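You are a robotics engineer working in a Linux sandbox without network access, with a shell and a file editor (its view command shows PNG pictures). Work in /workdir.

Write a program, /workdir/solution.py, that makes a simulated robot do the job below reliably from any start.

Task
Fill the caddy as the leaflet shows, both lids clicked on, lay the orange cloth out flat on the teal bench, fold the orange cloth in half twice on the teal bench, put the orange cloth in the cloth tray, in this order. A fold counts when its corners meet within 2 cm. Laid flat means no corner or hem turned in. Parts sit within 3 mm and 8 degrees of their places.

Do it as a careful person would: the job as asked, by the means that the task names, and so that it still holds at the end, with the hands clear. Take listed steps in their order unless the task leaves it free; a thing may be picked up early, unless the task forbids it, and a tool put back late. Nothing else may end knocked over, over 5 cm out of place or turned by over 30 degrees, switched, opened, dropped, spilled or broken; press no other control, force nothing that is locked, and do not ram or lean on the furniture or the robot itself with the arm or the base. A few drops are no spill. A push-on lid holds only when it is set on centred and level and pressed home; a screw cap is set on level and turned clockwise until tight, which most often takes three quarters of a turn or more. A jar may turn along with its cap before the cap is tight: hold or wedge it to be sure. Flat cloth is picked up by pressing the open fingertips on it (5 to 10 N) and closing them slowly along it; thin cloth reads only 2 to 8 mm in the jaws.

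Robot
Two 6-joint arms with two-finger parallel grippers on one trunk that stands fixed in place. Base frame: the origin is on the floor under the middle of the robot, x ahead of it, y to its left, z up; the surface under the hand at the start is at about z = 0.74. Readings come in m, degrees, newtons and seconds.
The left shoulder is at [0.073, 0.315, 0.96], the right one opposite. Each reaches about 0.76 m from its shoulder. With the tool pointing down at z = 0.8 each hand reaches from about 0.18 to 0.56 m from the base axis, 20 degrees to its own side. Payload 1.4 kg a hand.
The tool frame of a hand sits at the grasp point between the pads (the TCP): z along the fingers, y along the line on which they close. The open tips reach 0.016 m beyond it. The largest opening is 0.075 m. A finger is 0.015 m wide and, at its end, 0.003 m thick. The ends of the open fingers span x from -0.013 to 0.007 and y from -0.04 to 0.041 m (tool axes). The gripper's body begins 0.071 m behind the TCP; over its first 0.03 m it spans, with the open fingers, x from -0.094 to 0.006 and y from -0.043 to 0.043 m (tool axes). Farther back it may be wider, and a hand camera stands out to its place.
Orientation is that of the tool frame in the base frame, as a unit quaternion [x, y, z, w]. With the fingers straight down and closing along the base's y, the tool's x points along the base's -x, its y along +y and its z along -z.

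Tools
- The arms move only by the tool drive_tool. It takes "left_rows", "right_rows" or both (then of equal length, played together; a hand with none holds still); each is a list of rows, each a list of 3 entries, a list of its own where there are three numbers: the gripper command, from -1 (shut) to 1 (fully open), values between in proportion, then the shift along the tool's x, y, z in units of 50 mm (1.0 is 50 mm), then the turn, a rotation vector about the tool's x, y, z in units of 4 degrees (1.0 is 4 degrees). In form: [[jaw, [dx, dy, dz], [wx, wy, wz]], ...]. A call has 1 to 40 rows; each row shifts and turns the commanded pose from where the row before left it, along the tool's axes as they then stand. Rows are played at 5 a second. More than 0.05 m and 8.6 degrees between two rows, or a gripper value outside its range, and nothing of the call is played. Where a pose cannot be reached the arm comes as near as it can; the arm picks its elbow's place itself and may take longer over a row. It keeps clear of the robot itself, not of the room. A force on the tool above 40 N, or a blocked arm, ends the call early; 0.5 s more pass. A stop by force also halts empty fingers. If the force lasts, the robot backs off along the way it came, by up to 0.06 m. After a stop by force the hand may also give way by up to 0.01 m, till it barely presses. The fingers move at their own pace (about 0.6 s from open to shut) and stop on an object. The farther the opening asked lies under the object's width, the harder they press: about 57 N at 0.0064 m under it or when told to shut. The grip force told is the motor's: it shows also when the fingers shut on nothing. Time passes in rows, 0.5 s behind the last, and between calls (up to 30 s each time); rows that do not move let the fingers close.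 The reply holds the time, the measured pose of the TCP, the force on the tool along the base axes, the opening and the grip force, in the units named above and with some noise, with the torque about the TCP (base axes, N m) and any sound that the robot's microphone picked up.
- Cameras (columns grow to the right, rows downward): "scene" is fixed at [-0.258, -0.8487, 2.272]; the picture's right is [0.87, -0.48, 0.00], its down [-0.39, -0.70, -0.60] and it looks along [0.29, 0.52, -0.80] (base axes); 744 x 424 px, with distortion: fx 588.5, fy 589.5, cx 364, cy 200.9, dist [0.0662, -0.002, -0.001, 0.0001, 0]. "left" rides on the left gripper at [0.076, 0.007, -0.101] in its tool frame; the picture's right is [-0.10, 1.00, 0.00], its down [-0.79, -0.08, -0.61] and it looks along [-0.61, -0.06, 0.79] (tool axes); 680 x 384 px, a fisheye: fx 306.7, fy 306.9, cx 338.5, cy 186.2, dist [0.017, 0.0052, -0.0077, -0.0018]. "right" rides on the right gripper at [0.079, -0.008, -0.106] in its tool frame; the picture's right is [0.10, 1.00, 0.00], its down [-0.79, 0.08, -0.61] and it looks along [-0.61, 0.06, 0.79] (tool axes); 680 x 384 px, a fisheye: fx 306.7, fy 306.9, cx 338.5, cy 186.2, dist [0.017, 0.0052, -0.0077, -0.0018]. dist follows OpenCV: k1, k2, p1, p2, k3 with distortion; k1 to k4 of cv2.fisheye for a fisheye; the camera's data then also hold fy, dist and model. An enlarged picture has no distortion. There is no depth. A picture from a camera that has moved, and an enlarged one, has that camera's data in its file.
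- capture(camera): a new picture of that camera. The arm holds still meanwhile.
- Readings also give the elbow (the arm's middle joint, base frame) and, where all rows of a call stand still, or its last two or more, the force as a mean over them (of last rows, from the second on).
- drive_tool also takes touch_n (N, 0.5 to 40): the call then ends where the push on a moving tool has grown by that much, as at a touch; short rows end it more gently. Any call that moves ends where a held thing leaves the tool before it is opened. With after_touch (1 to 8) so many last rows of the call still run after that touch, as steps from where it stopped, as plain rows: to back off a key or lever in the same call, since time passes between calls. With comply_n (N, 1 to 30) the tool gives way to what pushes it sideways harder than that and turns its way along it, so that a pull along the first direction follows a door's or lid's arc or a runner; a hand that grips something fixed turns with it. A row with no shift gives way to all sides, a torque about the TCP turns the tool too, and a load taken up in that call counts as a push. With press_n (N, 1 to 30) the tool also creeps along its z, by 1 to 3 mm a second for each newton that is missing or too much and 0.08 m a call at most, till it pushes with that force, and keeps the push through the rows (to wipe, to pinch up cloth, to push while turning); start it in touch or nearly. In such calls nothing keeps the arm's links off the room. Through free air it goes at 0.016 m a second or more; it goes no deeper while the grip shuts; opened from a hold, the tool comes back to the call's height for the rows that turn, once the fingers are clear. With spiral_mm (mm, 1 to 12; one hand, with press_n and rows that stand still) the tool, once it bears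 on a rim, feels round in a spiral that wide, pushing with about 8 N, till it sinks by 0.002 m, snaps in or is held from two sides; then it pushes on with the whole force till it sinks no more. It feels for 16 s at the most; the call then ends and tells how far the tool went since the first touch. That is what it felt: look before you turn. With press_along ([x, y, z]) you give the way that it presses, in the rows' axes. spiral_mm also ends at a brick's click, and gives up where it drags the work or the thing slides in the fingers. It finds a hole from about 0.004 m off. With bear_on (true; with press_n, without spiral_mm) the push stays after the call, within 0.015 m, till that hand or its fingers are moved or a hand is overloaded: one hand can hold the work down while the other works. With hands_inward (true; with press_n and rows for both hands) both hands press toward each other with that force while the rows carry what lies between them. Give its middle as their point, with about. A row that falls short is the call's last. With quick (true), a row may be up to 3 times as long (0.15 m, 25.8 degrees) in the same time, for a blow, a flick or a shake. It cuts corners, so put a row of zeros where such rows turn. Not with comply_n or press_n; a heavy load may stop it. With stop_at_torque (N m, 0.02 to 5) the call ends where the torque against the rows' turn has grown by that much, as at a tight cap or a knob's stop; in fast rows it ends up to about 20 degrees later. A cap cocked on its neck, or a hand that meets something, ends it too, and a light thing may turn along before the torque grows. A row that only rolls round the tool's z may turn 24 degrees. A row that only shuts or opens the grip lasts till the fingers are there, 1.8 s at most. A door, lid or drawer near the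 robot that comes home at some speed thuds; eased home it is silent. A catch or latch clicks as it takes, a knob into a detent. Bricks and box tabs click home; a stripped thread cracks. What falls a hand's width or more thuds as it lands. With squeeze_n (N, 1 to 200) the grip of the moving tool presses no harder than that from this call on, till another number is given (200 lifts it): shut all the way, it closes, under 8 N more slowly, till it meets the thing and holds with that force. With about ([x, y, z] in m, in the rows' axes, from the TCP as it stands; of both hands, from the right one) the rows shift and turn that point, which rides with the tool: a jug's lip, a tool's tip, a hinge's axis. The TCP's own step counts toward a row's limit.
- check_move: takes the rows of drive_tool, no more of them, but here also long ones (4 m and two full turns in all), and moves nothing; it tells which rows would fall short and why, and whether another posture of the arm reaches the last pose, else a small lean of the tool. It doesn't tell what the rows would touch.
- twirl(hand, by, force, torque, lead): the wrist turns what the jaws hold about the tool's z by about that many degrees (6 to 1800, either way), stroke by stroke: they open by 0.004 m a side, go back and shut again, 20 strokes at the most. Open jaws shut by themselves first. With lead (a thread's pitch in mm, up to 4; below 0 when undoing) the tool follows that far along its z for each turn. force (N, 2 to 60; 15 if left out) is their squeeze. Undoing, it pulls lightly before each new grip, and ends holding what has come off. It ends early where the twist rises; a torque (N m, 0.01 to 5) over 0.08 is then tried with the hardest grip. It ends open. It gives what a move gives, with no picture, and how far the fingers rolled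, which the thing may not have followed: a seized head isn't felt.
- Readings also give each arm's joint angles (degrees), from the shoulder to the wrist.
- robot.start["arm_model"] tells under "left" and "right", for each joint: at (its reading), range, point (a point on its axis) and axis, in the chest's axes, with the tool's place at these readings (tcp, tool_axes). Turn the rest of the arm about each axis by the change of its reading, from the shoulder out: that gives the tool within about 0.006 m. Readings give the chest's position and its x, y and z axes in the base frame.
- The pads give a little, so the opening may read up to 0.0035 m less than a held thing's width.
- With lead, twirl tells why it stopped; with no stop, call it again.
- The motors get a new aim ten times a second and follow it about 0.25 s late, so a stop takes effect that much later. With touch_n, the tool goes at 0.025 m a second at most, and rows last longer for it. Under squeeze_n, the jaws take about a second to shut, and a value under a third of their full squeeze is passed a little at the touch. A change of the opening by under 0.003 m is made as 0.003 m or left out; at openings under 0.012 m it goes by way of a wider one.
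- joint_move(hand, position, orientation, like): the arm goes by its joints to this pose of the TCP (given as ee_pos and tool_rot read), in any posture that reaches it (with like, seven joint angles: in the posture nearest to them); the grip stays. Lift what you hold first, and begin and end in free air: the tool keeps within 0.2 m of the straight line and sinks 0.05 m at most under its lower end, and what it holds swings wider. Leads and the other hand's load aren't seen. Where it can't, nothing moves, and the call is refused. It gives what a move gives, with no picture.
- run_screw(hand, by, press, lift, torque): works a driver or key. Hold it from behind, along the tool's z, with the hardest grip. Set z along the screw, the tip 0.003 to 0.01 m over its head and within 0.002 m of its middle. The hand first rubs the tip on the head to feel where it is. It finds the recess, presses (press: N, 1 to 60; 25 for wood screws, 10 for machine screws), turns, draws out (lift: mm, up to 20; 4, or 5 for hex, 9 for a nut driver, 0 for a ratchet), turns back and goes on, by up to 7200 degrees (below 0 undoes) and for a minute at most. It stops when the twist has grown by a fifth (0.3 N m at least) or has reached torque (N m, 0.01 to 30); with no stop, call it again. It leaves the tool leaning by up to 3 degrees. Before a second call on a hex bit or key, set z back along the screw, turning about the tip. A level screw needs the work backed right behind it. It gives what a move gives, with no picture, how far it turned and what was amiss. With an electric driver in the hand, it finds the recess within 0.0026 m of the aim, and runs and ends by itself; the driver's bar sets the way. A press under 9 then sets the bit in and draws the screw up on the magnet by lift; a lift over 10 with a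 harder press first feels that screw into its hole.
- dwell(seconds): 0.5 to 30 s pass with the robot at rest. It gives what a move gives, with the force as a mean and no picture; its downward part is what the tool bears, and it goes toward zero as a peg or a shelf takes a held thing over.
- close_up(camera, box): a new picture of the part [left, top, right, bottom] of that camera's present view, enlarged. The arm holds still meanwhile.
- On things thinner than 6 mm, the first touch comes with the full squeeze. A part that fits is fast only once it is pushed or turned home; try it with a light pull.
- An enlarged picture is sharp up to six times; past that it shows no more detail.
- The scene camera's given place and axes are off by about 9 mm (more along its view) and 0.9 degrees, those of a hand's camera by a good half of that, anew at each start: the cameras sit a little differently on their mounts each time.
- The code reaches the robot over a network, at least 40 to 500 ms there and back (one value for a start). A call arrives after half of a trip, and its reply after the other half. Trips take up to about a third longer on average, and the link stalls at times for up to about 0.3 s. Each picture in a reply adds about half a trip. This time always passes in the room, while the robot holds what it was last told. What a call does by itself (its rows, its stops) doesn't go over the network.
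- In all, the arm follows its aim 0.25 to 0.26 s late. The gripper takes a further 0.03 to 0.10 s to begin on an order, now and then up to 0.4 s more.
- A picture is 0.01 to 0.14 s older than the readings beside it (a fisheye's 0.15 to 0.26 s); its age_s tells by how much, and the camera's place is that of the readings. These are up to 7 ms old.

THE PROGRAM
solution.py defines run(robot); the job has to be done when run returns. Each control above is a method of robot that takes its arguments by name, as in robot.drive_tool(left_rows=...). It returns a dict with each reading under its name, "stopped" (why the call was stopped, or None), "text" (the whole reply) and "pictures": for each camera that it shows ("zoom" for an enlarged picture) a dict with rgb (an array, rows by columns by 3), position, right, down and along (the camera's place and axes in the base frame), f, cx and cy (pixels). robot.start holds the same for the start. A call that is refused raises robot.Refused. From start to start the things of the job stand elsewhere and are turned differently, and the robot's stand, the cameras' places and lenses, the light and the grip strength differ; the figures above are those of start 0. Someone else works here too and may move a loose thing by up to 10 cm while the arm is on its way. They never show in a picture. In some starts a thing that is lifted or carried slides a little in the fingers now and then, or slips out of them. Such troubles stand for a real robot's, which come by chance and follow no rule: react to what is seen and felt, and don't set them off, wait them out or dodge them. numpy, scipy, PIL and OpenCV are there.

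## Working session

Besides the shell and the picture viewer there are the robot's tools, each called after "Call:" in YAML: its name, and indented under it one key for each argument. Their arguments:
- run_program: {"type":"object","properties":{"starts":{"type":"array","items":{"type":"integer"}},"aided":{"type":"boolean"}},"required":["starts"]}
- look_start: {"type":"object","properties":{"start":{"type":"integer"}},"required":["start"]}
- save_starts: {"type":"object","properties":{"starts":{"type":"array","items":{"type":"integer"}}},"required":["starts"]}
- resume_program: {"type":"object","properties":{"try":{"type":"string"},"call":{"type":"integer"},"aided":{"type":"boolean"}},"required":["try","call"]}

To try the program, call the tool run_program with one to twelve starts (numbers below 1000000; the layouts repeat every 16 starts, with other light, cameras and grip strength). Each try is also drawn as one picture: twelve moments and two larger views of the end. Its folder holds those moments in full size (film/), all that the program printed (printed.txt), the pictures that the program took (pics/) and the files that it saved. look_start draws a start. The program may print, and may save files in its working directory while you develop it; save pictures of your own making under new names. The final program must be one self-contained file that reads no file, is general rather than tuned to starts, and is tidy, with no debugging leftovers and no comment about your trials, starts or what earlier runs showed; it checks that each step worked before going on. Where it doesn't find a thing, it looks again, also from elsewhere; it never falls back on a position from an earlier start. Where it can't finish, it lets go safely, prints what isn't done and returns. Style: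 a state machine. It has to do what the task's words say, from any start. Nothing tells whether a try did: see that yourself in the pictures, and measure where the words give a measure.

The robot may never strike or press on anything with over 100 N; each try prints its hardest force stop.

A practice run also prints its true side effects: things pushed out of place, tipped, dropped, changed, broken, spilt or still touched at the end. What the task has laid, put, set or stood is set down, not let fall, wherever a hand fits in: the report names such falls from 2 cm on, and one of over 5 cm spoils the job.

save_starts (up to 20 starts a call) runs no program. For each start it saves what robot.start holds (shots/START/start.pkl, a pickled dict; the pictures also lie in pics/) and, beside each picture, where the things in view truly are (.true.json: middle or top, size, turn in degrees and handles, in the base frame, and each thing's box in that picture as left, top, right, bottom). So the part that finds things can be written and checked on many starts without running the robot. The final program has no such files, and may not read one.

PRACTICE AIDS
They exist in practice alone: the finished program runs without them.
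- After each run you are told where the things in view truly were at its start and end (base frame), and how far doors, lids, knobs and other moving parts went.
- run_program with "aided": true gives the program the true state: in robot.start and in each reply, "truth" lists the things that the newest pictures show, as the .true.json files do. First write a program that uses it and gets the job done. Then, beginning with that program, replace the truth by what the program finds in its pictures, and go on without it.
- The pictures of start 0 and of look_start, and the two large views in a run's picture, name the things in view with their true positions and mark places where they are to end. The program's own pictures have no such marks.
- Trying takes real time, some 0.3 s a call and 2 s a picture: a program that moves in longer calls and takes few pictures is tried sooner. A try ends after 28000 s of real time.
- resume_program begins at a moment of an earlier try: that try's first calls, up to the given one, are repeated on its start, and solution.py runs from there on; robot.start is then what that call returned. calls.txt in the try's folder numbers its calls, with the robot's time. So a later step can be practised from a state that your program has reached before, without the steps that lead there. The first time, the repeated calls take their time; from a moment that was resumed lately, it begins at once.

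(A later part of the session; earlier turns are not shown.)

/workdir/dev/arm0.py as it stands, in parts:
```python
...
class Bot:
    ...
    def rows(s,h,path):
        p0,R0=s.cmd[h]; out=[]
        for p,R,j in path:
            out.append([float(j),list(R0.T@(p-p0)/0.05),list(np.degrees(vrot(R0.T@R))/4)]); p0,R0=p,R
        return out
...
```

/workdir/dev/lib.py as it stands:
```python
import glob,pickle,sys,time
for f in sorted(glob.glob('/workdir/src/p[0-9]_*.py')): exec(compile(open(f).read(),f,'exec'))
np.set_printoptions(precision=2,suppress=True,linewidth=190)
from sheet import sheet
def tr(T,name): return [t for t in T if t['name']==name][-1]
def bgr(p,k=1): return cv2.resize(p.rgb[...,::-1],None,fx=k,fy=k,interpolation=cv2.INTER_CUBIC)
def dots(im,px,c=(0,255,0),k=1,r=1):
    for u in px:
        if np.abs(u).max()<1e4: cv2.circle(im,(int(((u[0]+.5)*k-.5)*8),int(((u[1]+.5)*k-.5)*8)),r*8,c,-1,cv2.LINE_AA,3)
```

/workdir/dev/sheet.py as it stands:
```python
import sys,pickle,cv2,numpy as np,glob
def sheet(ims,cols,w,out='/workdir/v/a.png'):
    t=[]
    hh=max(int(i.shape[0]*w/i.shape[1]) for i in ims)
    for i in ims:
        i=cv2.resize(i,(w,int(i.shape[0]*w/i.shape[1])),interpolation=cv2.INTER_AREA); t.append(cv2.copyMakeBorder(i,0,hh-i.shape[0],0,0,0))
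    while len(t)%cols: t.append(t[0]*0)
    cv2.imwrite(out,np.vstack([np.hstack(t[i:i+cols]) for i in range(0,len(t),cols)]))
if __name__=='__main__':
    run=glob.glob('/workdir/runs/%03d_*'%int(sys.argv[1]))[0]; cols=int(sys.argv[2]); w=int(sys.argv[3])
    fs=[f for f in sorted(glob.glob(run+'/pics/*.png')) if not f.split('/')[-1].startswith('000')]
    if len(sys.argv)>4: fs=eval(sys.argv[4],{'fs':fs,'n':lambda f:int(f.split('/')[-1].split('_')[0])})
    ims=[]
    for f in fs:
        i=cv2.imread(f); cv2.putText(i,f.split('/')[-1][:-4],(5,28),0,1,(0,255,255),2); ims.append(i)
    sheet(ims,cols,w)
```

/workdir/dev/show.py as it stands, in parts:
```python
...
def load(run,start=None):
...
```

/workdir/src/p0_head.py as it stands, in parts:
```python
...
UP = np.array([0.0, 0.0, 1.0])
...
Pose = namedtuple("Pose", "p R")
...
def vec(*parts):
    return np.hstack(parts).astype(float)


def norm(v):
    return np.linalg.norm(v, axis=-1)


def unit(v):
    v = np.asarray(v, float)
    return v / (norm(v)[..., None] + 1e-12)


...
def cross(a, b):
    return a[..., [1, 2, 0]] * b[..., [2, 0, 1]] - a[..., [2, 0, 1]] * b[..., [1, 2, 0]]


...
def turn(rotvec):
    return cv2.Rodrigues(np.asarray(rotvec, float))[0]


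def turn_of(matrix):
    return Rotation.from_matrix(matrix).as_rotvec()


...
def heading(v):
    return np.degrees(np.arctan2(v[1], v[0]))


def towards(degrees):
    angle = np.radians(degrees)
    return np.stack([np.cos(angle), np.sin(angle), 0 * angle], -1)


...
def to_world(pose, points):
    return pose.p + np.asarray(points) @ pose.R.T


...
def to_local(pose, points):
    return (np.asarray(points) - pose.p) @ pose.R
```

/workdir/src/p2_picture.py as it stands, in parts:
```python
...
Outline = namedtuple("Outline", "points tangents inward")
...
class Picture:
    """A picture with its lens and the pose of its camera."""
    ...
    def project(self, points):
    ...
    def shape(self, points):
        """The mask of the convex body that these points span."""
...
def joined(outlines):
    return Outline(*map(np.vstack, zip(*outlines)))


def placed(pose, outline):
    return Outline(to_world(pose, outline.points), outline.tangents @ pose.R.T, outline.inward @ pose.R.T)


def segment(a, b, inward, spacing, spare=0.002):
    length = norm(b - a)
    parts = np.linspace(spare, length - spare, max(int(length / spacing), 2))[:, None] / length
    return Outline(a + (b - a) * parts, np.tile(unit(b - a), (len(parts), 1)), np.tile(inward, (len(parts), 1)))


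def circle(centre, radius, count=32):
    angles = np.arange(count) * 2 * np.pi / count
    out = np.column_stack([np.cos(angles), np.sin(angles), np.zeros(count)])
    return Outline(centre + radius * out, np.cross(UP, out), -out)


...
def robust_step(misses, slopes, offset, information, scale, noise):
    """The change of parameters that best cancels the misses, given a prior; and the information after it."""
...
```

```bash
cd /workdir/src; cat p3_survey.py; cat ../dev/show.py ../dev/fake.py
```

```text
# ---------------------------------------------------- calibration and fixtures

Fixture = namedtuple("Fixture", "index half height colour contrast holes")
HOLES = {"dispenser": (0.004, 0.0638, 0.02275), "tube": (0.004, 0.0159, 0.01375),
         "dropper": (0.004, -0.024, 0.01575), "blower": (0.004, -0.0679, 0.01775)}
FIXTURES = {"caddy": Fixture(38, (0.037, 0.105), 0.026, "dark", (-0.3, 1.0, 0.0), list(HOLES.values())),
            "tray": Fixture(41, (0.1168, 0.1168), 0.023, "blue", (0.0, 1.0, -0.28), [])}
ARM_MEAN = vec(np.zeros(12), np.radians([3.0, -0.4]), np.zeros(5))
ARM_SPREAD = vec([0.005] * 3, np.radians([0.3] * 3), np.radians([0.4, 0.4, 0.9, 2.6, 1.4, 1.2, 3.5, 0.4]),
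                 [0.007, 0.004, 0.003], np.radians([0.3, 0.3]))
PICTURE_SPREAD = vec([0.0006] * 3, np.radians([0.15] * 3))
FIXTURE_SPREAD = vec(0.02, 0.02, 0.2)
REACHES = (9, 7, 5, 4, 3, 2, 1.5, 1.5)
SURPRISE = 50
BENCH = Plan((0.1, -0.75), (0.9, 0.9), 0.004)


def box_outline(fixture, eye):
    """The silhouette of a fixture, in its own axes, as seen from a point."""
    corners = [vec(a * fixture.half[0], b * fixture.half[1], 0) for a, b in ((1, 1), (-1, 1), (-1, -1), (1, -1))]
    outward = [towards(angle) for angle in (90, 180, 270, 0)]
    facing = [(eye - corner) @ out > 0 for corner, out in zip(corners, outward)]
    top, spare, parts = UP * fixture.height, 0.003 if fixture.holes else 0.015, []
    for i, corner in enumerate(corners):
        lift, inward = (0, UP) if facing[i] else (top, -outward[i])
        parts.append(segment(corner + lift, corners[(i + 1) % 4] + lift, inward, 0.005, spare))
        if fixture.holes and facing[i] != facing[i - 1]:
            parts.append(segment(corner, corner + top, -outward[i - 1 if facing[i] else i], 0.005))
    return joined(parts)


def finger_outline():
    """The silhouette of the open fingers from the hand's camera, in tool axes."""
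    pad = OPEN / 2
    corners = np.array([(-0.038, pad, -0.0297), (-0.0072, pad, TIP), (0.006, pad, TIP), (0.006, 0.0404, TIP),
                        (0.006, 0.0452, -0.012), (0.006, 0.0567, -0.0397)])
    inward = np.array([(1, 0, 0), (0, 0, -1), (0, 0, -1), (0, -1, 0), (0, -1, 0)], float)
    return joined([segment(a * mirror, b * mirror, way * mirror, 0.0015, 0.001)
                   for mirror in ([1, 1, 1], [1, -1, 1]) for a, b, way in zip(corners, corners[1:], inward)])


class Survey:
    """Joint estimate of how the arms and their cameras truly sit and of where caddy and tray stand.

    For each arm the state holds the camera's shift and turn on its mount and the errors of the joints;
    for each fixture it holds x, y and yaw.
    """

    def __init__(self, arms):
        self.first = {arm: 19 * i for i, arm in enumerate(arms)}
        self.state = vec(ARM_MEAN, ARM_MEAN, np.zeros(6))
        self.spread = np.diag(vec(ARM_SPREAD, ARM_SPREAD, FIXTURE_SPREAD, FIXTURE_SPREAD) ** 2)
        self.known = set()
        self._share()

    def pose_of(self, name, state=None):
        x, y, yaw = (self.state if state is None else state)[FIXTURES[name].index:][:3]
        return Pose(vec(x, y, BENCH_Z), turn(UP * yaw))

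    def loosen(self, name, share):
        """Allow for a fixture having been nudged."""
        part = slice(FIXTURES[name].index, FIXTURES[name].index + 3)
        self.spread[part, part] += np.diag((FIXTURE_SPREAD * share) ** 2)

    def _aim(self, picture, state):
        """Give a picture the poses of its tool and its camera; the last six values are its own error."""
        arm, own = picture.arm, state[self.first[picture.arm]:][:19]
        tool = arm.true_pose(picture.q, own[6:])
        picture.tool = Pose(tool.p + state[-6:-3], turn(state[-3:]) @ tool.R)
        picture.pose = Pose(to_world(picture.tool, picture.mount.p + own[:3]),
                            picture.tool.R @ turn(own[3:6]) @ picture.mount.R)

    def adopt(self, picture, arm):
        """Pose a fresh picture by the calibration and mask the gripper in it."""
        read = arm.chain.forward(arm.q)
        picture.arm, picture.q = arm, arm.q
        picture.mount = Pose(to_local(read, picture.pose.p), read.R.T @ picture.pose.R)
        self._aim(picture, vec(self.state, np.zeros(6)))
        picture.unmasked, picture.opening = picture.clear, arm.width
        self._mask(picture)
        return picture

    def _mask(self, picture):
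        picture.clear = picture.unmasked.copy()
        doubt = np.sqrt(np.diag(self.spread)[self.first[picture.arm]:][:3].mean())
        for points in finger_points(picture.opening, 0.001 + doubt):
            for part in (points[:18], points[9:]):
                picture.hide(to_world(picture.tool, part))
        picture.hide(to_world(picture.tool, block([-0.1, -0.06, -0.13], [0.007, 0.06, -0.062 + doubt], 6)))

    def _slopes(self, picture, edges, name, state):
        """How the edges' misses depend on the state."""
        arm, first, g = picture.arm, self.first[picture.arm], edges.slopes
        slopes = np.zeros((len(g), len(state)))
        swivel = np.cross(edges.points - picture.pose.p, g)
        slopes[:, first:first + 6] = -np.hstack([g @ picture.tool.R, swivel @ picture.tool.R])
        if name is not None:
            twist = -np.hstack([g, np.cross(edges.points - picture.tool.p, g)])
            slopes[:, first + 6:first + 19] = twist @ arm.error_jacobian(picture.q)
            slopes[:, -6:] = twist
            index = FIXTURES[name].index
            slopes[:, index:index + 2] = g[:, :2]
            slopes[:, index + 2] = np.cross(edges.points - self.pose_of(name, state).p, g)[:, 2]
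        return slopes

    def _prior(self):
        return vec(self.state, np.zeros(6)), block_diag(np.linalg.inv(self.spread), np.diag(PICTURE_SPREAD ** -2))

    def _accept(self, picture, state, information):
        self.state, self.spread = state[:-6], np.linalg.inv(information)[:-6, :-6]
        self._aim(picture, state)
        self._share()

    def _share(self):
        for arm, first in self.first.items():
            arm.errors = self.state[first + 6:first + 19]

    def observe_fingers(self, picture):
        """Refine a camera's place on its mount by the open fingers. False if they were not made out."""
        mean, information = self._prior()
        state, green, picture.clear = mean.copy(), picture.mix(0, 1, 0), picture.unmasked
        for reach in (40, 25, 15, 9, 5, 3, 2, 1.5):
            self._aim(picture, state)
            edges = picture.edges(green, placed(picture.tool, finger_outline()), reach, 3)
            slopes = self._slopes(picture, edges, None, state)
            step, total = robust_step(edges.misses, slopes, state - mean, information, reach / 3, 0.4 * reach)
            state += step
        found = np.sum(np.abs(edges.misses + slopes @ step) < 0.6) > 0.75 * len(finger_outline().points)
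        self._accept(picture, *((state, total) if found else (mean, information)))
        self._mask(picture)
        return found

    def match(self, picture, name):
        """Where a fixture's footprint matches a picture best, as x, y and yaw."""
        fixture = FIXTURES[name]
        inside = picture.colour(fixture.colour).astype(np.float32)
        body, teal = (BENCH.view(picture, image, BENCH_Z + fixture.height / 2)
                      for image in (inside, picture.colour("teal")))
        size = int((np.hypot(*fixture.half) + 0.04) / BENCH.cell)
        grid = np.moveaxis(np.indices((2 * size + 1,) * 2) - size, 0, -1) * BENCH.cell
        best = (-np.inf, None)
        for yaw in np.radians(np.arange(-90, 90, 3) if fixture.holes else np.arange(-45, 45, 3)):
            beyond = (np.abs(grid @ turn(UP * yaw)[:2, :2]) - fixture.half).max(-1)
            core, rim = np.float32(beyond < 0), np.float32((beyond > 0.004) & (beyond < 0.03))
            core, rim = core / core.sum(), rim / rim.sum()
            score = (cv2.filter2D(body, -1, core - rim, borderType=cv2.BORDER_CONSTANT)
                     + cv2.filter2D(teal, -1, 0.7 * rim - core, borderType=cv2.BORDER_CONSTANT))
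            cell = np.unravel_index(score.argmax(), score.shape)
            if score[cell] > best[0]:
                best = score[cell], vec(BENCH.place(cell), yaw)
        return best[1] if best[0] > 0.6 else None

    def _fit(self, picture, name, mean, information, start, reaches):
        """Fit the state to a fixture's edges; gives the share of the edges that agree, state and information."""
        fixture, state = FIXTURES[name], start.copy()
        contrast, green = picture.mix(*fixture.contrast), picture.mix(0, 1, 0)
        for reach in reaches:
            self._aim(picture, state)
            pose = self.pose_of(name, state)
            outline = box_outline(fixture, to_local(pose, picture.pose.p))
            found = [picture.edges(contrast, placed(pose, outline), reach * picture.zoom, 1.5)]
            if fixture.holes and reach < 6:
                rims = joined([circle(vec(x, y, fixture.height), radius) for x, y, radius in fixture.holes])
                found.append(picture.edges(green, placed(pose, rims), reach * picture.zoom, 1.0))
            misses = np.hstack([edges.misses for edges in found]) / picture.zoom
            slopes = np.vstack([self._slopes(picture, edges, name, state) for edges in found]) / picture.zoom
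            step, total = robust_step(misses, slopes, state - mean, information, reach / 3, 0.25 * reach)
            state += step
        agree = np.sum(np.abs(misses + slopes @ step) < 0.6)
        if (state - mean) @ information @ (state - mean) > SURPRISE:
            agree = 0
        return agree / max(sum(edges.tried for edges in found), 110), state, total

    def observe(self, picture, name, search=True):
        """Refine the state by a fixture that a picture shows. False if it was not made out."""
        before, fits = (picture.tool, picture.pose), []
        if name in self.known:
            mean, information = self._prior()
            fits.append(self._fit(picture, name, mean, information, mean, REACHES))
            picture.tool, picture.pose = before
        place = self.match(picture, name) if search and not (fits and fits[0][0] > 0.8) else None
        if place is not None:
            period = 2 * np.pi if FIXTURES[name].holes else np.pi / 2
            for yaw in np.arange(place[2], place[2] + period - 0.1, np.pi):
                yaw += period * np.round((self.state[FIXTURES[name].index + 2] - yaw) / period)
                fits.append(self._refit(picture, name, vec(place[:2], yaw)))
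            picture.tool, picture.pose = before
        share, state, information = max(fits, key=lambda fit: fit[0], default=(0, None, None))
        if share < (0.65 if name in self.known else 0.8):
            return False
        self._accept(picture, state, information)
        self.known.add(name)
        return True

    def _refit(self, picture, name, place):
        """Fit from a place found anew: as the calibration's error if that explains it, else as a move."""
        part = slice(FIXTURES[name].index, FIXTURES[name].index + 3)
        mean, information = self._prior()
        free_mean, free = mean.copy(), self.spread.copy()
        free_mean[part], free[part, :], free[:, part] = place, 0, 0
        free[part, part] = np.diag(FIXTURE_SPREAD ** 2)
        free_information = information.copy()
        free_information[:-6, :-6] = np.linalg.inv(free)
        _, state, total = moved = self._fit(picture, name, free_mean, free_information, free_mean, REACHES)
        if name not in self.known:
            return moved
        state = state - np.linalg.solve(total - free_information + information,
                                        information @ (state - mean) - free_information @ (state - free_mean))
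        if (state - mean) @ information @ (state - mean) > SURPRISE:
            return moved
        return self._fit(picture, name, mean, information, state, REACHES[2:])
from lib import *
def load(run,start=None):
    d=glob.glob('/workdir/runs/%03d_start%s'%(run,'*' if start is None else start))[0]
    LOG=pickle.load(open(d+'/log.pkl','rb')); calls={e[1]:e for e in LOG if e[0]=='call'}; P={}
    for e in LOG:
        if e[0]=='look':
            r=calls[e[1]][4]; p=Picture(list(r['pictures'].values())[0]); p.pose=Pose(*e[3]); p.tool=Pose(*e[4]); p.opening=e[5]; p.state=e[6]; p.hand=e[2]; p.truth={t['name']:t for t in r.get('truth',[])}
            p.unmasked=p.clear.copy()
            for pts in finger_points(p.opening,.002):
                for part in (pts[:18],pts[9:]): p.hide(to_world(p.tool,part))
            p.hide(to_world(p.tool, block([-0.1, -0.06, -0.13], [0.007, 0.06, -0.061], 6)))
            P[e[1]]=p
    return LOG,calls,P
if __name__=='__main__':
    LOG,calls,P=load(int(sys.argv[1]),sys.argv[2]); ims=[]
    for n,p in P.items():
        im=bgr(p); im[p.clear==0]//=2; sv=Survey([]); sv.state=p.state
        for name in FIXTURES:
            po=sv.pose_of(name); dots(im,p.project(placed(po,box_outline(FIXTURES[name],to_local(po,p.pose.p))).points),(0,0,255))
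        cv2.putText(im,str(n),(5,28),0,1,(0,255,255),2); ims.append(im)
    sheet(ims,4,450)
"""kinematic dry run: python3 fake.py RUN_START CALL"""
import sys,pickle,os,numpy as np,copy
from scipy.spatial.transform import Rotation as Ro
G={'__name__':'sol','FAKE':int(os.environ.get('K',0))}; exec(compile(open('/workdir/solution.py').read(),'solution.py','exec'),G)
class Fake:
    class Refused(Exception): pass
    def __init__(s,run,call):
        LOG=pickle.load(open(f'/workdir/runs/{run}/log.pkl','rb')); C=[e for e in LOG if e[0]=='call' and e[1]<=call]
        st=pickle.load(open('/workdir/shots/%d/start.pkl'%(int(run.split('start')[1])%16),'rb'))
        s.start={**st,**[e[4] for e in C if 'left_ee_pos' in e[4]][-1]}; s.start['pictures']=st['pictures']; s.t=0; s.n=0
        s.arms={n:G['Arm'](n,st) for n in ('left','right')}
        for a in s.arms.values(): a.read(s.start); a.told=a.chain.forward(a.q)
        s.truth=[t for e in C for t in e[4].get('truth',[])]
    def reply(s,**k):
        s.n+=1; r={'time_s':s.t,'stopped':None,'text':'','pictures':{},'truth':s.truth}
        for n,a in s.arms.items():
            p=a.chain.forward(a.q); q=np.zeros(7); q[G['JOINTS']]=np.degrees(a.q)
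            r.update({n+'_ee_pos':p.p,n+'_tool_rot':Ro.from_matrix(p.R).as_quat(),n+'_joint angles':q,n+'_width':max(a.jaw,.002),n+'_finger_force':0,n+'_force':np.zeros(3),n+'_torque':np.zeros(3)})
        r.update(k); return r
    def drive_tool(s,**k):
        for n,a in s.arms.items():
            rows=k.get(n+'_rows') or []
            for j,d,w in rows:
                a.told=G['Pose'](a.told.p+a.told.R@np.array(d)*.05,a.told.R@G['turn'](np.radians(w)*4)); a.jaw=(j+1)/2*.075
                q=a.chain.inverse(a.told)
                if a.chain.room(q)<-.01: print('UNREACHABLE',s.n,n,a.told.p)
                else: a.q=a.q+np.sign(q-a.q)*np.maximum(np.abs(q-a.q)-a.drag[1],0)
            if rows: dt=len(rows)*.2
        s.t+=dt+.8; return s.reply()
    def joint_move(s,hand,position,orientation,like=None):
        a=s.arms[hand]; a.told=G['Pose'](np.array(position),Ro.from_quat(orientation).as_matrix()); return s.reply()
    def dwell(s,seconds): s.t+=seconds; return s.reply()
    def pic(s,camera):
        d=dict(s.start['pictures'][camera])
        if camera in s.arms:
            a=s.arms[camera]; t=a.chain.forward(a.q); R=t.R@a.mount.R
            d.update(position=t.p+t.R@a.mount.p,right=R[:,0],down=R[:,1],along=R[:,2])
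        return d
    def capture(s,camera): return s.reply(pictures={camera:s.pic(camera)})
    def close_up(s,camera,box): return s.reply(pictures={'zoom':s.pic(camera)})
os.makedirs('/tmp/fake',exist_ok=True); os.chdir('/tmp/fake')
r=Fake(sys.argv[1],int(sys.argv[2])); G['run'](r); print('calls',r.n,'t %.0f'%r.t)
if len(sys.argv)>3: print(open('say.txt').read())
```

```bash
cd /workdir/dev; cat lib.py; ls ../runs/006_start3/pics | head -30; ls ../runs | tr '\n' ' ' | cut -c1-1500; python3 - <<'E'
import json,numpy as np
names=['blue pump dispenser','white swab tube','yellow cleaner dropper','red dust blower','steel dispenser lid','green tube lid']
for s in range(16):
    T={t['name']:t for t in json.load(open(f'/workdir/shots/{s}/pics/000_scene.true.json'))['things']}
    c=T['cleaning caddy']['centre']
    print(s,'caddy',np.round(np.array(c[:2])*1e3).astype(int),*[np.round(np.array(T[n]['centre'][:2])*1e3).astype(int) if n in T else None for n in names])
print(T['red dust blower'])
E
```

```text
import glob,pickle,sys,time
for f in sorted(glob.glob('/workdir/src/p[0-9]_*.py')): exec(compile(open(f).read(),f,'exec'))
np.set_printoptions(precision=2,suppress=True,linewidth=190)
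from sheet import sheet
def tr(T,name): return [t for t in T if t['name']==name][-1]
def bgr(p,k=1): return cv2.resize(p.rgb[...,::-1],None,fx=k,fy=k,interpolation=cv2.INTER_CUBIC)
def dots(im,px,c=(0,255,0),k=1,r=1):
    for u in px:
        if np.abs(u).max()<1e4: cv2.circle(im,(int(((u[0]+.5)*k-.5)*8),int(((u[1]+.5)*k-.5)*8)),r*8,c,-1,cv2.LINE_AA,3)
000_left.json
000_left.png
000_right.json
000_right.png
000_scene.json
000_scene.png
004_right.json
004_right.png
005_zoom.json
005_zoom.png
007_right.json
007_right.png
008_zoom.json
008_zoom.png
012_right.json
012_right.png
013_zoom.json
013_zoom.png
014_right.json
014_right.png
015_zoom.json
015_zoom.png
016_right.json
016_right.png
017_zoom.json
017_zoom.png
021_left.json
021_left.png
022_zoom.json
022_zoom.png
002_start3 003_start3 004_start4 005_start0 005_start13 005_start2 005_start9 006_start3 007_start3 008_start3 009_start0 009_start13 009_start2 009_start4 010_start2 010_start4 011_start2 012_start2 013_start2 014_start2 015_start2 016_start2 017_start2 018_start0 018_start12 018_start15 018_start2 018_start4 018_start8 019_start4 020_start4 021_start0 021_start12 021_start15 021_start2 021_start4 021_start8 022_start0 022_start12 022_start15 022_start16 022_start18 022_start2 022_start20 022_start24 022_start28 022_start31 022_start4 022_start8 023_start0 023_start12 023_start15 023_start16 023_start18 023_start2 023_start20 023_start24 023_start28 023_start31 023_start4 023_start8 024_start0 024_start12 024_start15 024_start16 024_start18 024_start2 024_start20 024_start24 024_start28 024_start31 024_start4 024_start8 025_start0 025_start12 025_start15 025_start16 025_start18 025_start2 025_start20 025_start24 025_start28 025_start31 025_start4 025_start8 026_start20 027_start20 028_start20 029_start20 030_start20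 031_start20 032_start20 033_start20 034_start20 035_start20 036_start20 037_start20 038_start20 039_start20 040_start20 041_start20 042_start20 043_start20 044_start20 045_start20 046_start20 047_start20 048_start20 049_start20 050_start20 051_start20 052_start20 053_start20 054_start20 055_start20 056_start20 057_start20 058_start20 059_start20 060_start20 061_start20 062_start20 063_start20 064_start0 065_start4 066_start16 067_start20 068_start31 069_start0 06
0 caddy [485 360] [301 291] [367 352] [385 423] [371 285] [235 328] [360 190]
1 caddy [535 260] [416 452] [296 358] [304 156] [551  14] [439 170] [417  90]
2 caddy [535 310] [413 322] [389 248] [452 469] [480 157] [352 420] [309 345]
3 caddy [535 360] [459 192] [457 419] [380 205] [350 496] [316 150] [361 384]
4 caddy [485 310] [353 221] [337 405] [336 497] [235 380] [251 295] [488 452]
5 caddy [535 360] [544 119] [347 195] [405 437] [414 531] [290 250] [530 195]
6 caddy [535 360] [424 428] [333 192] [475 171] [349 480] [372 347] [326 286]Traceback (most recent call last):
  File "<stdin>", line 5, in <module>
KeyError: 'cleaning caddy'
```

```bash
cd /workdir/dev; python3 show.py 69 20 >/dev/null; python3 - <<'E'
from show import *
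LOG,calls,P=load(18,7)
ims=[bgr(p) for n,p in P.items() if p.hand=='left'][:6]
sheet(ims,2,680)
E
```

```text
Traceback (most recent call last):
  File "<stdin>", line 2, in <module>
  File "/workdir/dev/show.py", line 3, in load
    d=glob.glob('/workdir/runs/%03d_start%s'%(run,'*' if start is None else start))[0]
      ~~~~~~~~~~~~~~~~~~~~~~~~~~~~~~~~~~~~~~~~~~~~~~~~~~~~~~~~~~~~~~~~~~~~~~~~~~~~~^^^
IndexError: list index out of range
```

View /workdir/v/a.png

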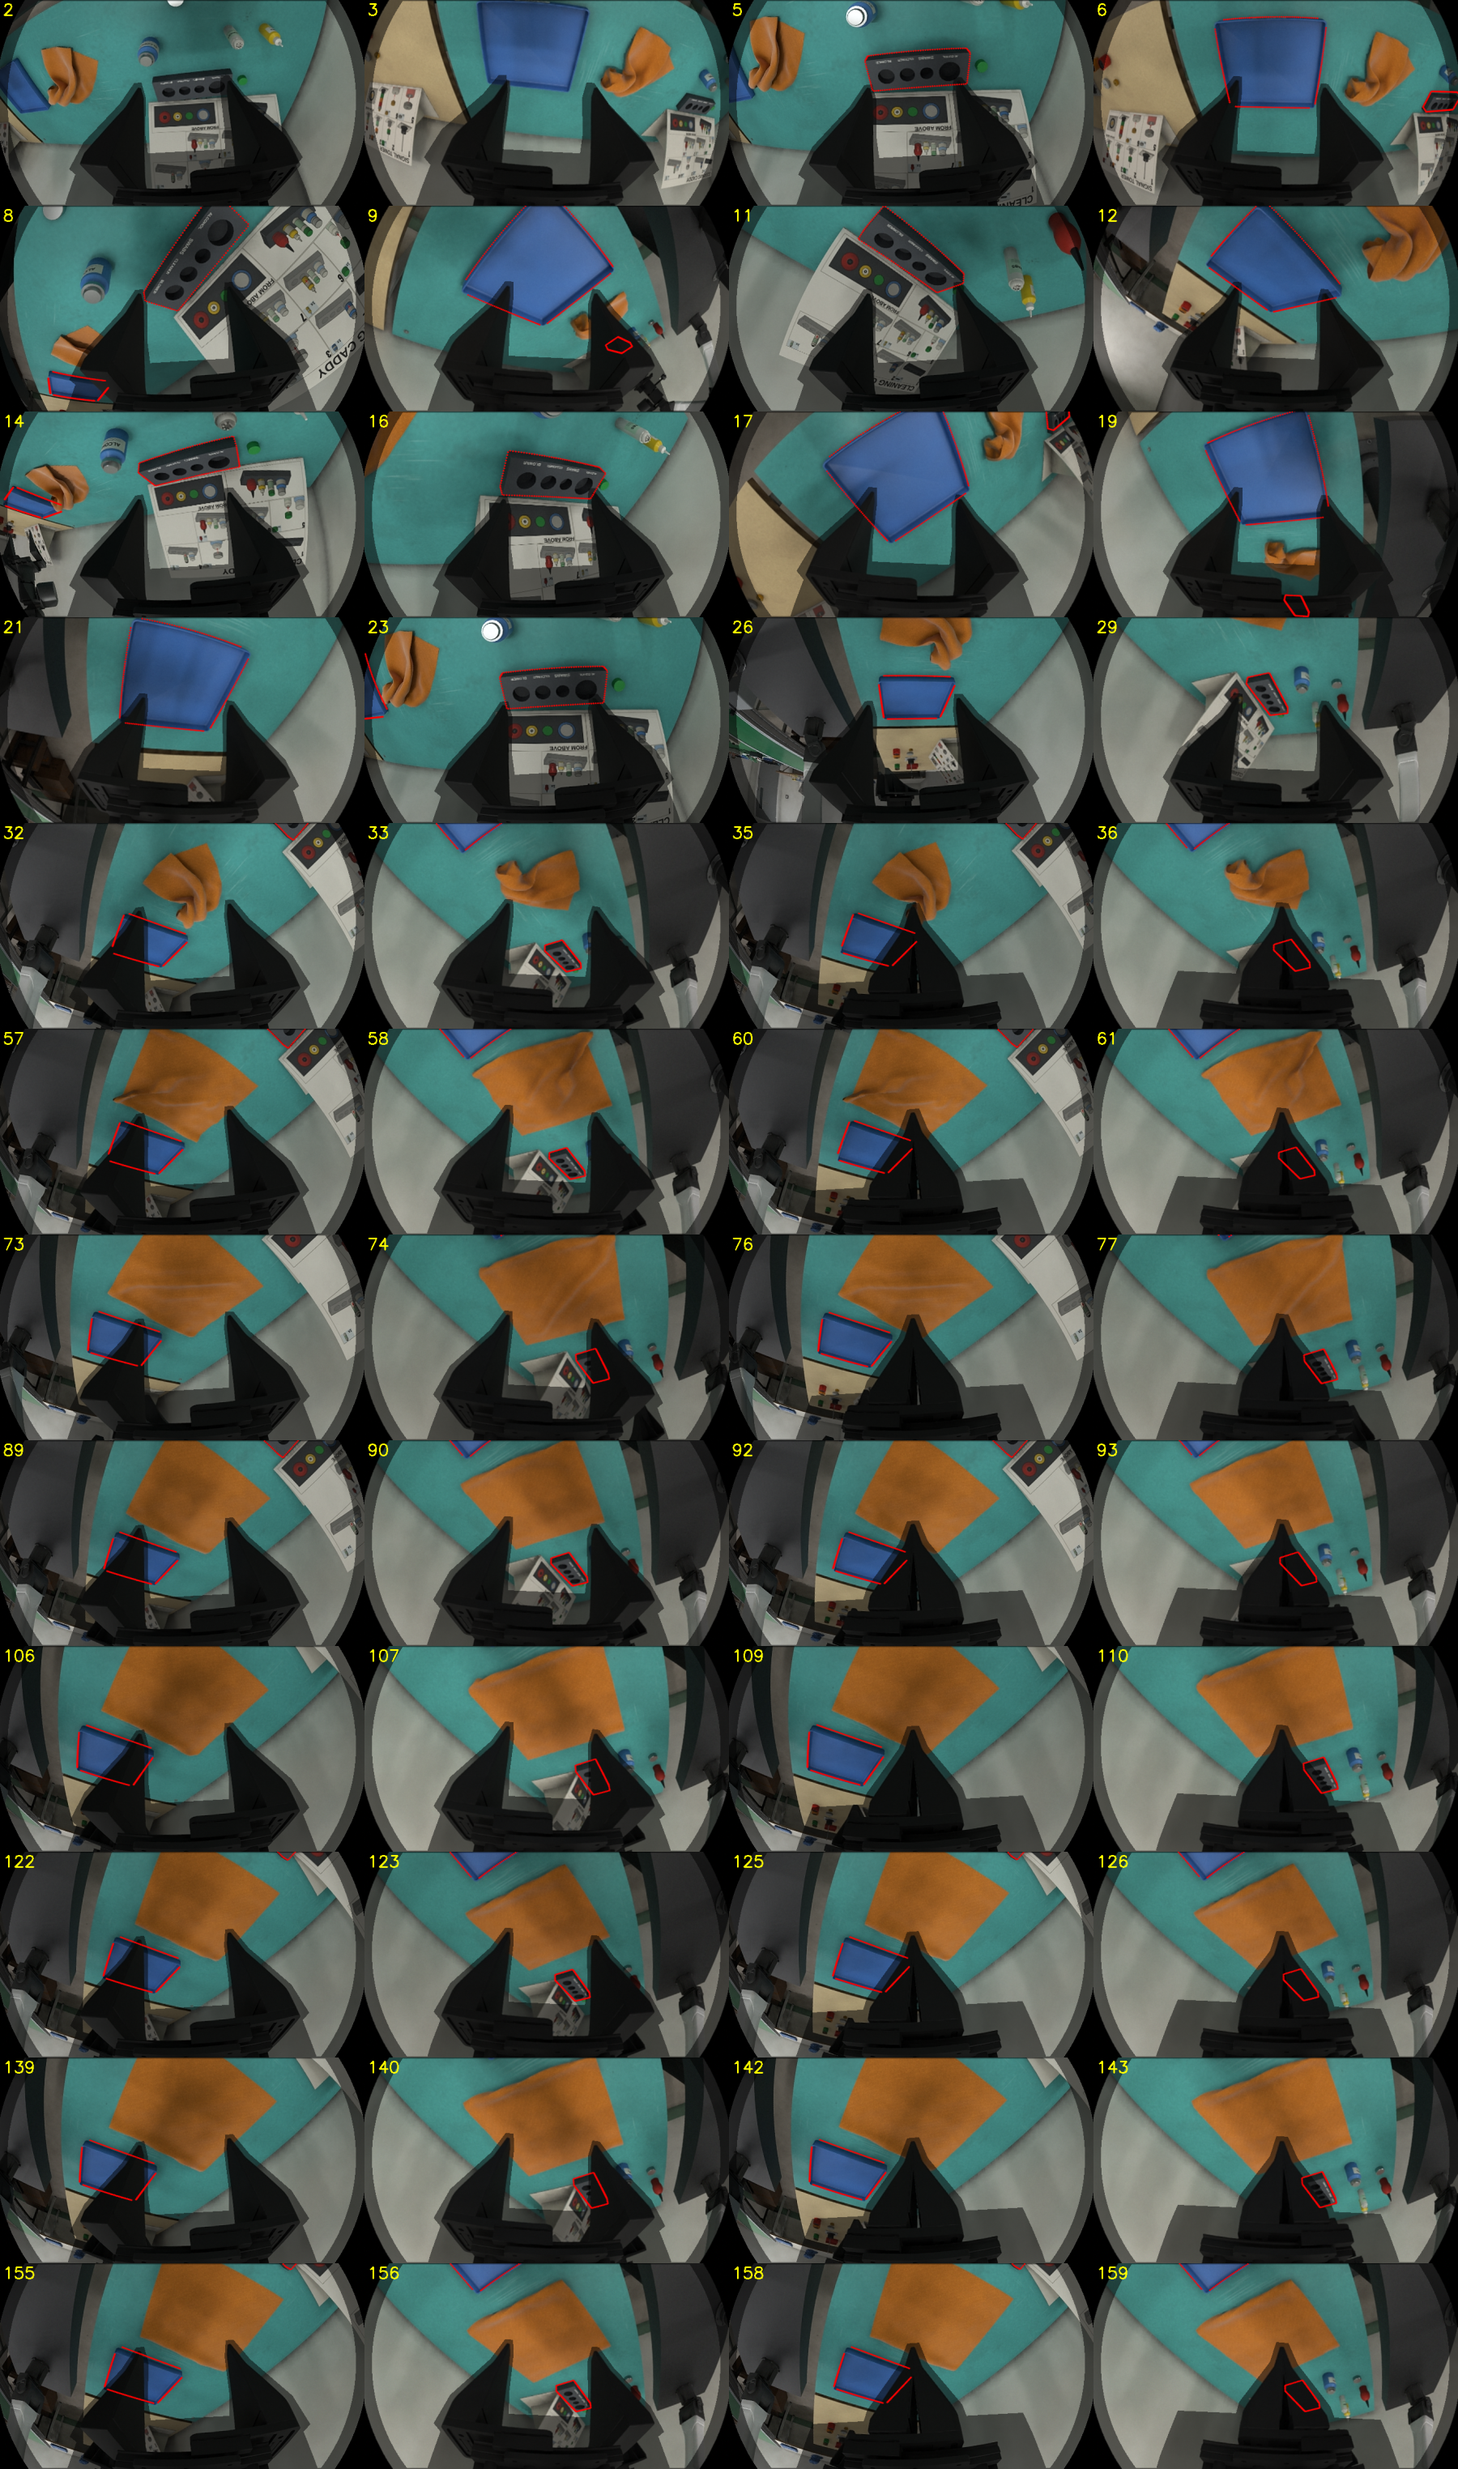

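```bash
cd /workdir/dev; cat sheet.py; ls ../runs/006_start3/pics/*zoom.png ../runs/006_start3/ ../runs/007_start3/pics/*zoom.png ../runs/008_start3/pics/*zoom.png| tr '\n' ' '; python3 - <<'E'
import json,numpy as np,glob,cv2
names=['blue pump dispenser','white swab tube','yellow cleaner dropper','red dust blower','steel dispenser lid','green tube lid']
for s in range(7,16):
    T={t['name']:t for f in glob.glob(f'/workdir/shots/{s}/pics/*.true.json') for t in json.load(open(f))['things'] if 'centre' in t}
    print(s,*[np.round(np.array(T[n]['centre'][:2])*1e3).astype(int) if n in T else None for n in ['cleaning caddy']+names])
print(T['red dust blower'])
from sheet import sheet
sheet([cv2.imread(f) for f in sorted(glob.glob('../runs/006_start3/pics/*zoom.png'))],3,500)
E
```

```text
import sys,pickle,cv2,numpy as np,glob
def sheet(ims,cols,w,out='/workdir/v/a.png'):
    t=[]
    hh=max(int(i.shape[0]*w/i.shape[1]) for i in ims)
    for i in ims:
        i=cv2.resize(i,(w,int(i.shape[0]*w/i.shape[1])),interpolation=cv2.INTER_AREA); t.append(cv2.copyMakeBorder(i,0,hh-i.shape[0],0,0,0))
    while len(t)%cols: t.append(t[0]*0)
    cv2.imwrite(out,np.vstack([np.hstack(t[i:i+cols]) for i in range(0,len(t),cols)]))
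if __name__=='__main__':
    run=glob.glob('/workdir/runs/%03d_*'%int(sys.argv[1]))[0]; cols=int(sys.argv[2]); w=int(sys.argv[3])
    fs=[f for f in sorted(glob.glob(run+'/pics/*.png')) if not f.split('/')[-1].startswith('000')]
    if len(sys.argv)>4: fs=eval(sys.argv[4],{'fs':fs,'n':lambda f:int(f.split('/')[-1].split('_')[0])})
    ims=[]
    for f in fs:
        i=cv2.imread(f); cv2.putText(i,f.split('/')[-1][:-4],(5,28),0,1,(0,255,255),2); ims.append(i)
    sheet(ims,cols,w)
../runs/006_start3/pics/005_zoom.png ../runs/006_start3/pics/008_zoom.png ../runs/006_start3/pics/013_zoom.png ../runs/006_start3/pics/015_zoom.png ../runs/006_start3/pics/017_zoom.png ../runs/006_start3/pics/022_zoom.png ../runs/006_start3/pics/026_zoom.png ../runs/006_start3/pics/029_zoom.png  ../runs/006_start3/: calls.txt film film.png log.pkl pics printed.txt solution.py 7 None [286 225] [463 388] [316 483] [408 314] [520 656] [480 232]
8 [485 310] [388 235] [254 307] [346 366] [467 152] [299 154] [482 479]
9 [535 460] [419 514] [364 417] [381 652] [457 261] [513 630] [442 333]
10 [535 260] [429 368] [282  86] [544 446] [478  61] [312 393] [397  90]
11 [535 310] [545  60] [310 456] [439 453] [353 261] [600 155] [420 240]
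12 [535 260] [287 403] [476  91] [287 254] [446 199] [358 328] [465 405]
13 [435 360] [263 338] [331 197] [427 521] [327 395] [269 251] [214 118]
14 [535 360] [307 104] [379 205] [391 309] [540 205] [349 377] [326 322]
15 [485 360] [392 356] [351 418] [483 571] [448 204] [279 338] [328 493]
{'name': 'red dust blower', 'centre': [0.448, 0.204, 0.79], 'size': [0.042, 0.042, 0.1], 'yaw': -113.0, 'tilt': 0, 'foot_top_z': [0.74, 0.84], 'box': [265, 175, 301, 240]}ls: cannot access '../runs/007_start3/pics/*zoom.png': No such file or directory
ls: cannot access '../runs/008_start3/pics/*zoom.png': No such file or directory
```

View /workdir/v/a.png

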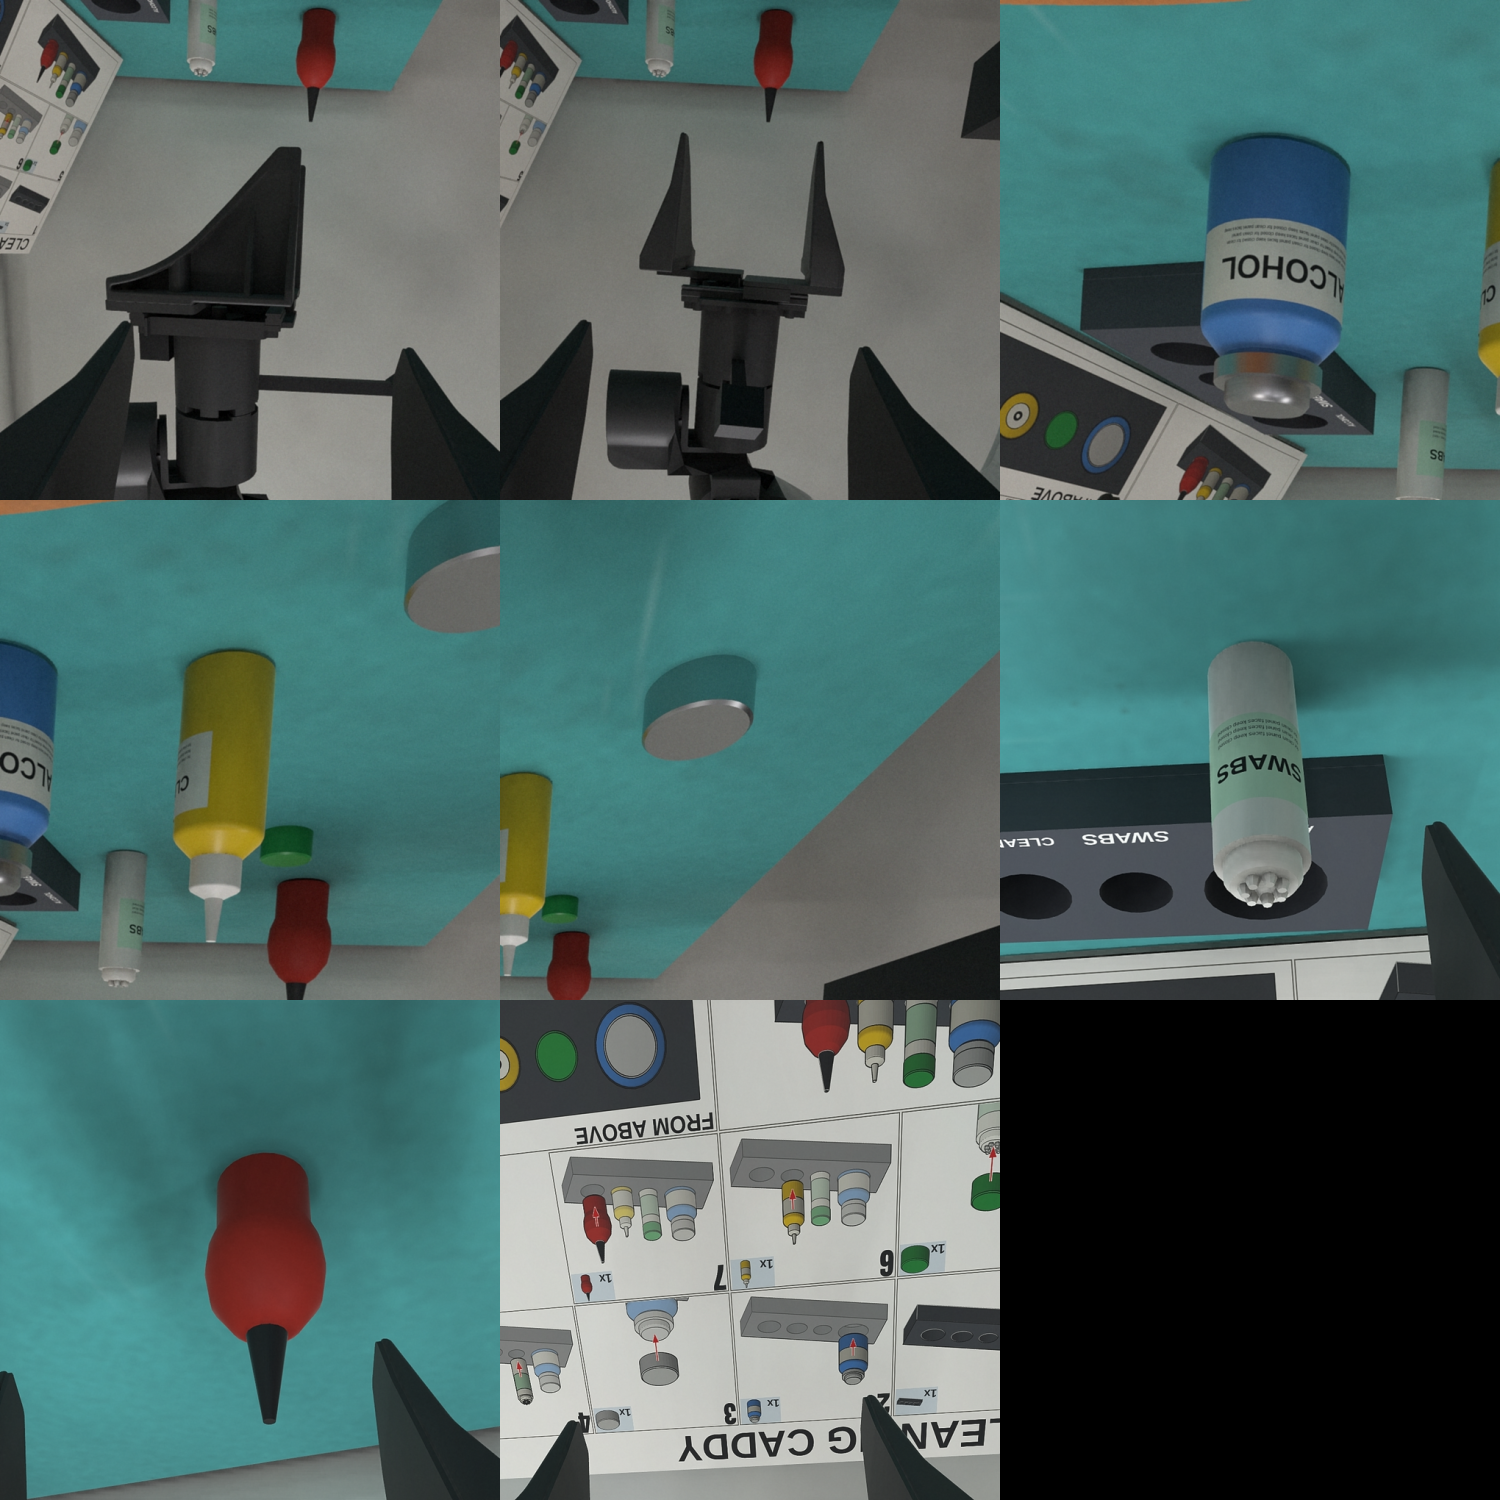

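```bash
cd /workdir/src; cat > p5_parts.py <<'E'


# ------------------------------------------------------------- seeing the parts

class Kind:
    """A turned part: its colours, its profile of (height, radius) in mm, and how it is held and seated."""

    def __init__(self, colours, profile, hold, squeeze, on="caddy", seat=0.006):
        self.colours, self.hold, self.squeeze, self.on, self.seat = colours, hold, squeeze, on, seat
        self.heights, self.radii = np.array(profile).T / 1000
        self.height, self.radius = self.heights[-1], self.radii.max()
        self.rings = joined([circle(UP * z, r, int(r * 2400)) for z, r in zip(self.heights, self.radii)])

    def radius_at(self, z):
        return np.interp(z, self.heights + 1e-9 * np.arange(len(self.heights)), self.radii)

    def depth(self, points):
        """How far points lie inside the part, in its own axes."""
        z = points[..., 2]
        return np.minimum(self.radius_at(z) - norm(points[..., :2]), np.minimum(z, self.height - z))

    def outline(self, eye):
        """The silhouette and a flat top's rim as seen from a point, in the part's own axes."""
        pieces = [self.rings]
        for z, r, rise, growth in zip(self.heights, self.radii, np.diff(self.heights), np.diff(self.radii)):
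            cosine = (r + growth / rise * (eye[2] - z)) / norm(eye[:2]) if rise > 0.003 else 1
            for out in towards(heading(eye) + np.degrees(np.arccos(cosine)) * np.array([1, -1])) if abs(cosine) < 1 else ():
                start = out * r + UP * z
                pieces.append(segment(start, start + out * growth + UP * rise, -out, 0.002, 0.001))
        outline = joined(pieces)
        rays = outline.points[:, None] + unit(eye - outline.points)[:, None] * np.linspace(-0.03, 0.03, 81)[:, None]
        on_top = (outline.points[:, 2] == self.height) & (self.height < 0.02)
        return Outline(*(rows[(self.depth(rays).max(1) < 0.00005) | on_top] for rows in outline))


PARTS = {
    "dispenser": Kind(("blue", "pale"), [(0, 21.5), (0.8, 22), (51, 22), (58, 15.5), (58, 17), (66, 17), (66, 13.5),
                                         (74, 13.5), (75, 12.5)], 0.036, 25),
    "steel lid": Kind(("bare",), [(0, 17), (14, 17), (15, 16.3)], 0.0105, 35, "dispenser", 0.066),
    "tube": Kind(("pale",), [(0, 12.5), (0.8, 13), (65, 13), (66, 12.3), (66, 10.5), (74, 10.5), (74, 7), (79, 6.5)],
                 0.046, 20),
    "green lid": Kind(("green",), [(0, 13.5), (14, 13.5), (15, 12.8)], 0.0105, 35, "tube", 0.066),
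    "dropper": Kind(("yellow", "pale"), [(0, 14.5), (0.8, 15), (55, 15), (62, 8), (74, 8), (74, 2.5), (90, 1.3)],
                    0.038, 15),
    "blower": Kind(("red",), [(0, 16), (1, 17), (22, 17), (32, 20.3), (42, 21), (54, 18.5), (66, 9), (66, 6), (100, 2)],
                   0.038, 10)}
STANDING = vec(0.004, 0.004, 0.001, 0.005, 0.005)


def fit_part(pictures, kind, pose, spread, blocked=None, reaches=(8, 6, 4, 3, 2, 1.5, 1.5)):
    """Fit a part's pose to its edges in some pictures; gives it and the share of the edges that agree.

    The spread tells how far the pose may be off: three shifts and two tilts, in the part's axes.
    """
    information, offset, start = np.diag(spread ** -2), np.zeros(5), pose
    outlines = [kind.outline(to_local(pose, picture.pose.p)) for picture in pictures]
    if blocked:
        outlines = [Outline(*(rows[~blocked(to_world(pose, outline.points), picture.pose.p)] for rows in outline))
                    for picture, outline in zip(pictures, outlines)]
    for reach in reaches:
        found = [picture.edges(picture.light, placed(pose, outline), reach * picture.zoom, 2.0)
                 for picture, outline in zip(pictures, outlines)]
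        zooms = np.hstack([[picture.zoom] * len(edges.misses) for picture, edges in zip(pictures, found)])
        misses = np.hstack([edges.misses for edges in found]) / zooms
        slopes = np.vstack([np.hstack([edges.slopes @ start.R, cross(edges.points - pose.p, edges.slopes) @ start.R[:, :2]])
                            for edges in found]) / zooms[:, None]
        step = robust_step(misses, slopes, offset, information, reach / 3, 0.25 * reach)[0]
        offset += step
        pose = Pose(to_world(start, offset[:3]), start.R @ turn(vec(offset[3:], 0)))
    return pose, np.sum(np.abs(misses + slopes @ step) < 0.7) / max(sum(edges.tried for edges in found), 30)
E
cd ../dev; cat > prof.py <<'E'
from lib import *
import json
NAMES={'dispenser':'blue pump dispenser','tube':'white swab tube','dropper':'yellow cleaner dropper','blower':'red dust blower','steel lid':'steel dispenser lid','green lid':'green tube lid'}
def zp(n):
    d=json.load(open(f'../runs/006_start3/pics/{n:03d}_zoom.json')); d['rgb']=cv2.imread(f'../runs/006_start3/pics/{n:03d}_zoom.png')[...,::-1]; return Picture(d)
ims=[]
# foot pixel / top pixel guesses in 500-px tiles
for n,name,foot,top in ((13,'dispenser',(279,160),(267,398)),(15,'dropper',(230,165),(211,440)),(22,'tube',(250,170),(268,390)),(26,'blower',(263,185),(269,421)),(17,'steel lid',(701,184),(698,230))):
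    p=zp(n); k=p.size[0]/500; K=PARTS[name]; foot=np.array(foot)%500*k; top=np.array(top)%500*k
    from scipy.optimize import least_squares
    a,b=p.rays(foot),p.rays(top); r=least_squares(lambda t:(p.pose.p+b*t[1])-(p.pose.p+a*t[0])-UP*K.height,[.2,.2]).x
    pose=Pose(p.pose.p+a*r[0],np.eye(3))
    for it in range(4): pose,sh=fit_part([p],K,pose,vec(.02,.02,.02,.06,.06),reaches=(5,3,2,1.5,1,.7,.7) if it==0 else (1,.7,.5))
    print(name,p.size,p.zoom,pose.p,np.degrees(turn_of(pose.R)),sh,'elev',np.degrees(np.arcsin(-a[2])),r)
    im=bgr(p); o=placed(pose,K.outline(to_local(pose,p.pose.p))); px=p.project(o.points); dots(im,px,(0,0,255) if name!='blower' else (0,255,255))
    lo,hi=px.min(0).astype(int)-15,px.max(0).astype(int)+15; c=im[lo[1]:hi[1],lo[0]:hi[0]]; s=min(800/c.shape[0],330/c.shape[1]); c=cv2.resize(c,None,fx=s,fy=s,interpolation=cv2.INTER_CUBIC); ims.append(cv2.copyMakeBorder(c,0,802-c.shape[0],0,0,0))
cv2.imwrite('/workdir/v/a.png',np.hstack(ims))
E
python3 prof.py
```

```text
dispenser [680 680] 3.819543973941368 [0.46 0.2  0.74] [ 0.85 -0.98 -0.  ] 0.9097744360902256 elev 26.06413027261158 [0.31 0.29]
dropper [680 680] 3.4550488599348537 [0.38 0.21 0.74] [-0.29 -0.57 -0.  ] 0.8032786885245902 elev 26.682187506835913 [0.3  0.27]
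tube [680 680] 4.024104234527687 [0.46 0.42 0.74] [2.35 3.22 0.  ] 0.9813084112149533 elev 48.4159290004451 [0.28 0.22]
blower [680 680] 3.188273615635179 [0.34 0.51 0.74] [1.19 3.06 0.01] 0.8992805755395683 elev 44.168395601706486 [0.29 0.23]
steel lid [680 680] 2.403257328990228 [0.32 0.16 0.74] [ 2.63 -0.47 -0.03] 0.691358024691358 elev 32.45216636673652 [0.24 0.24]
```

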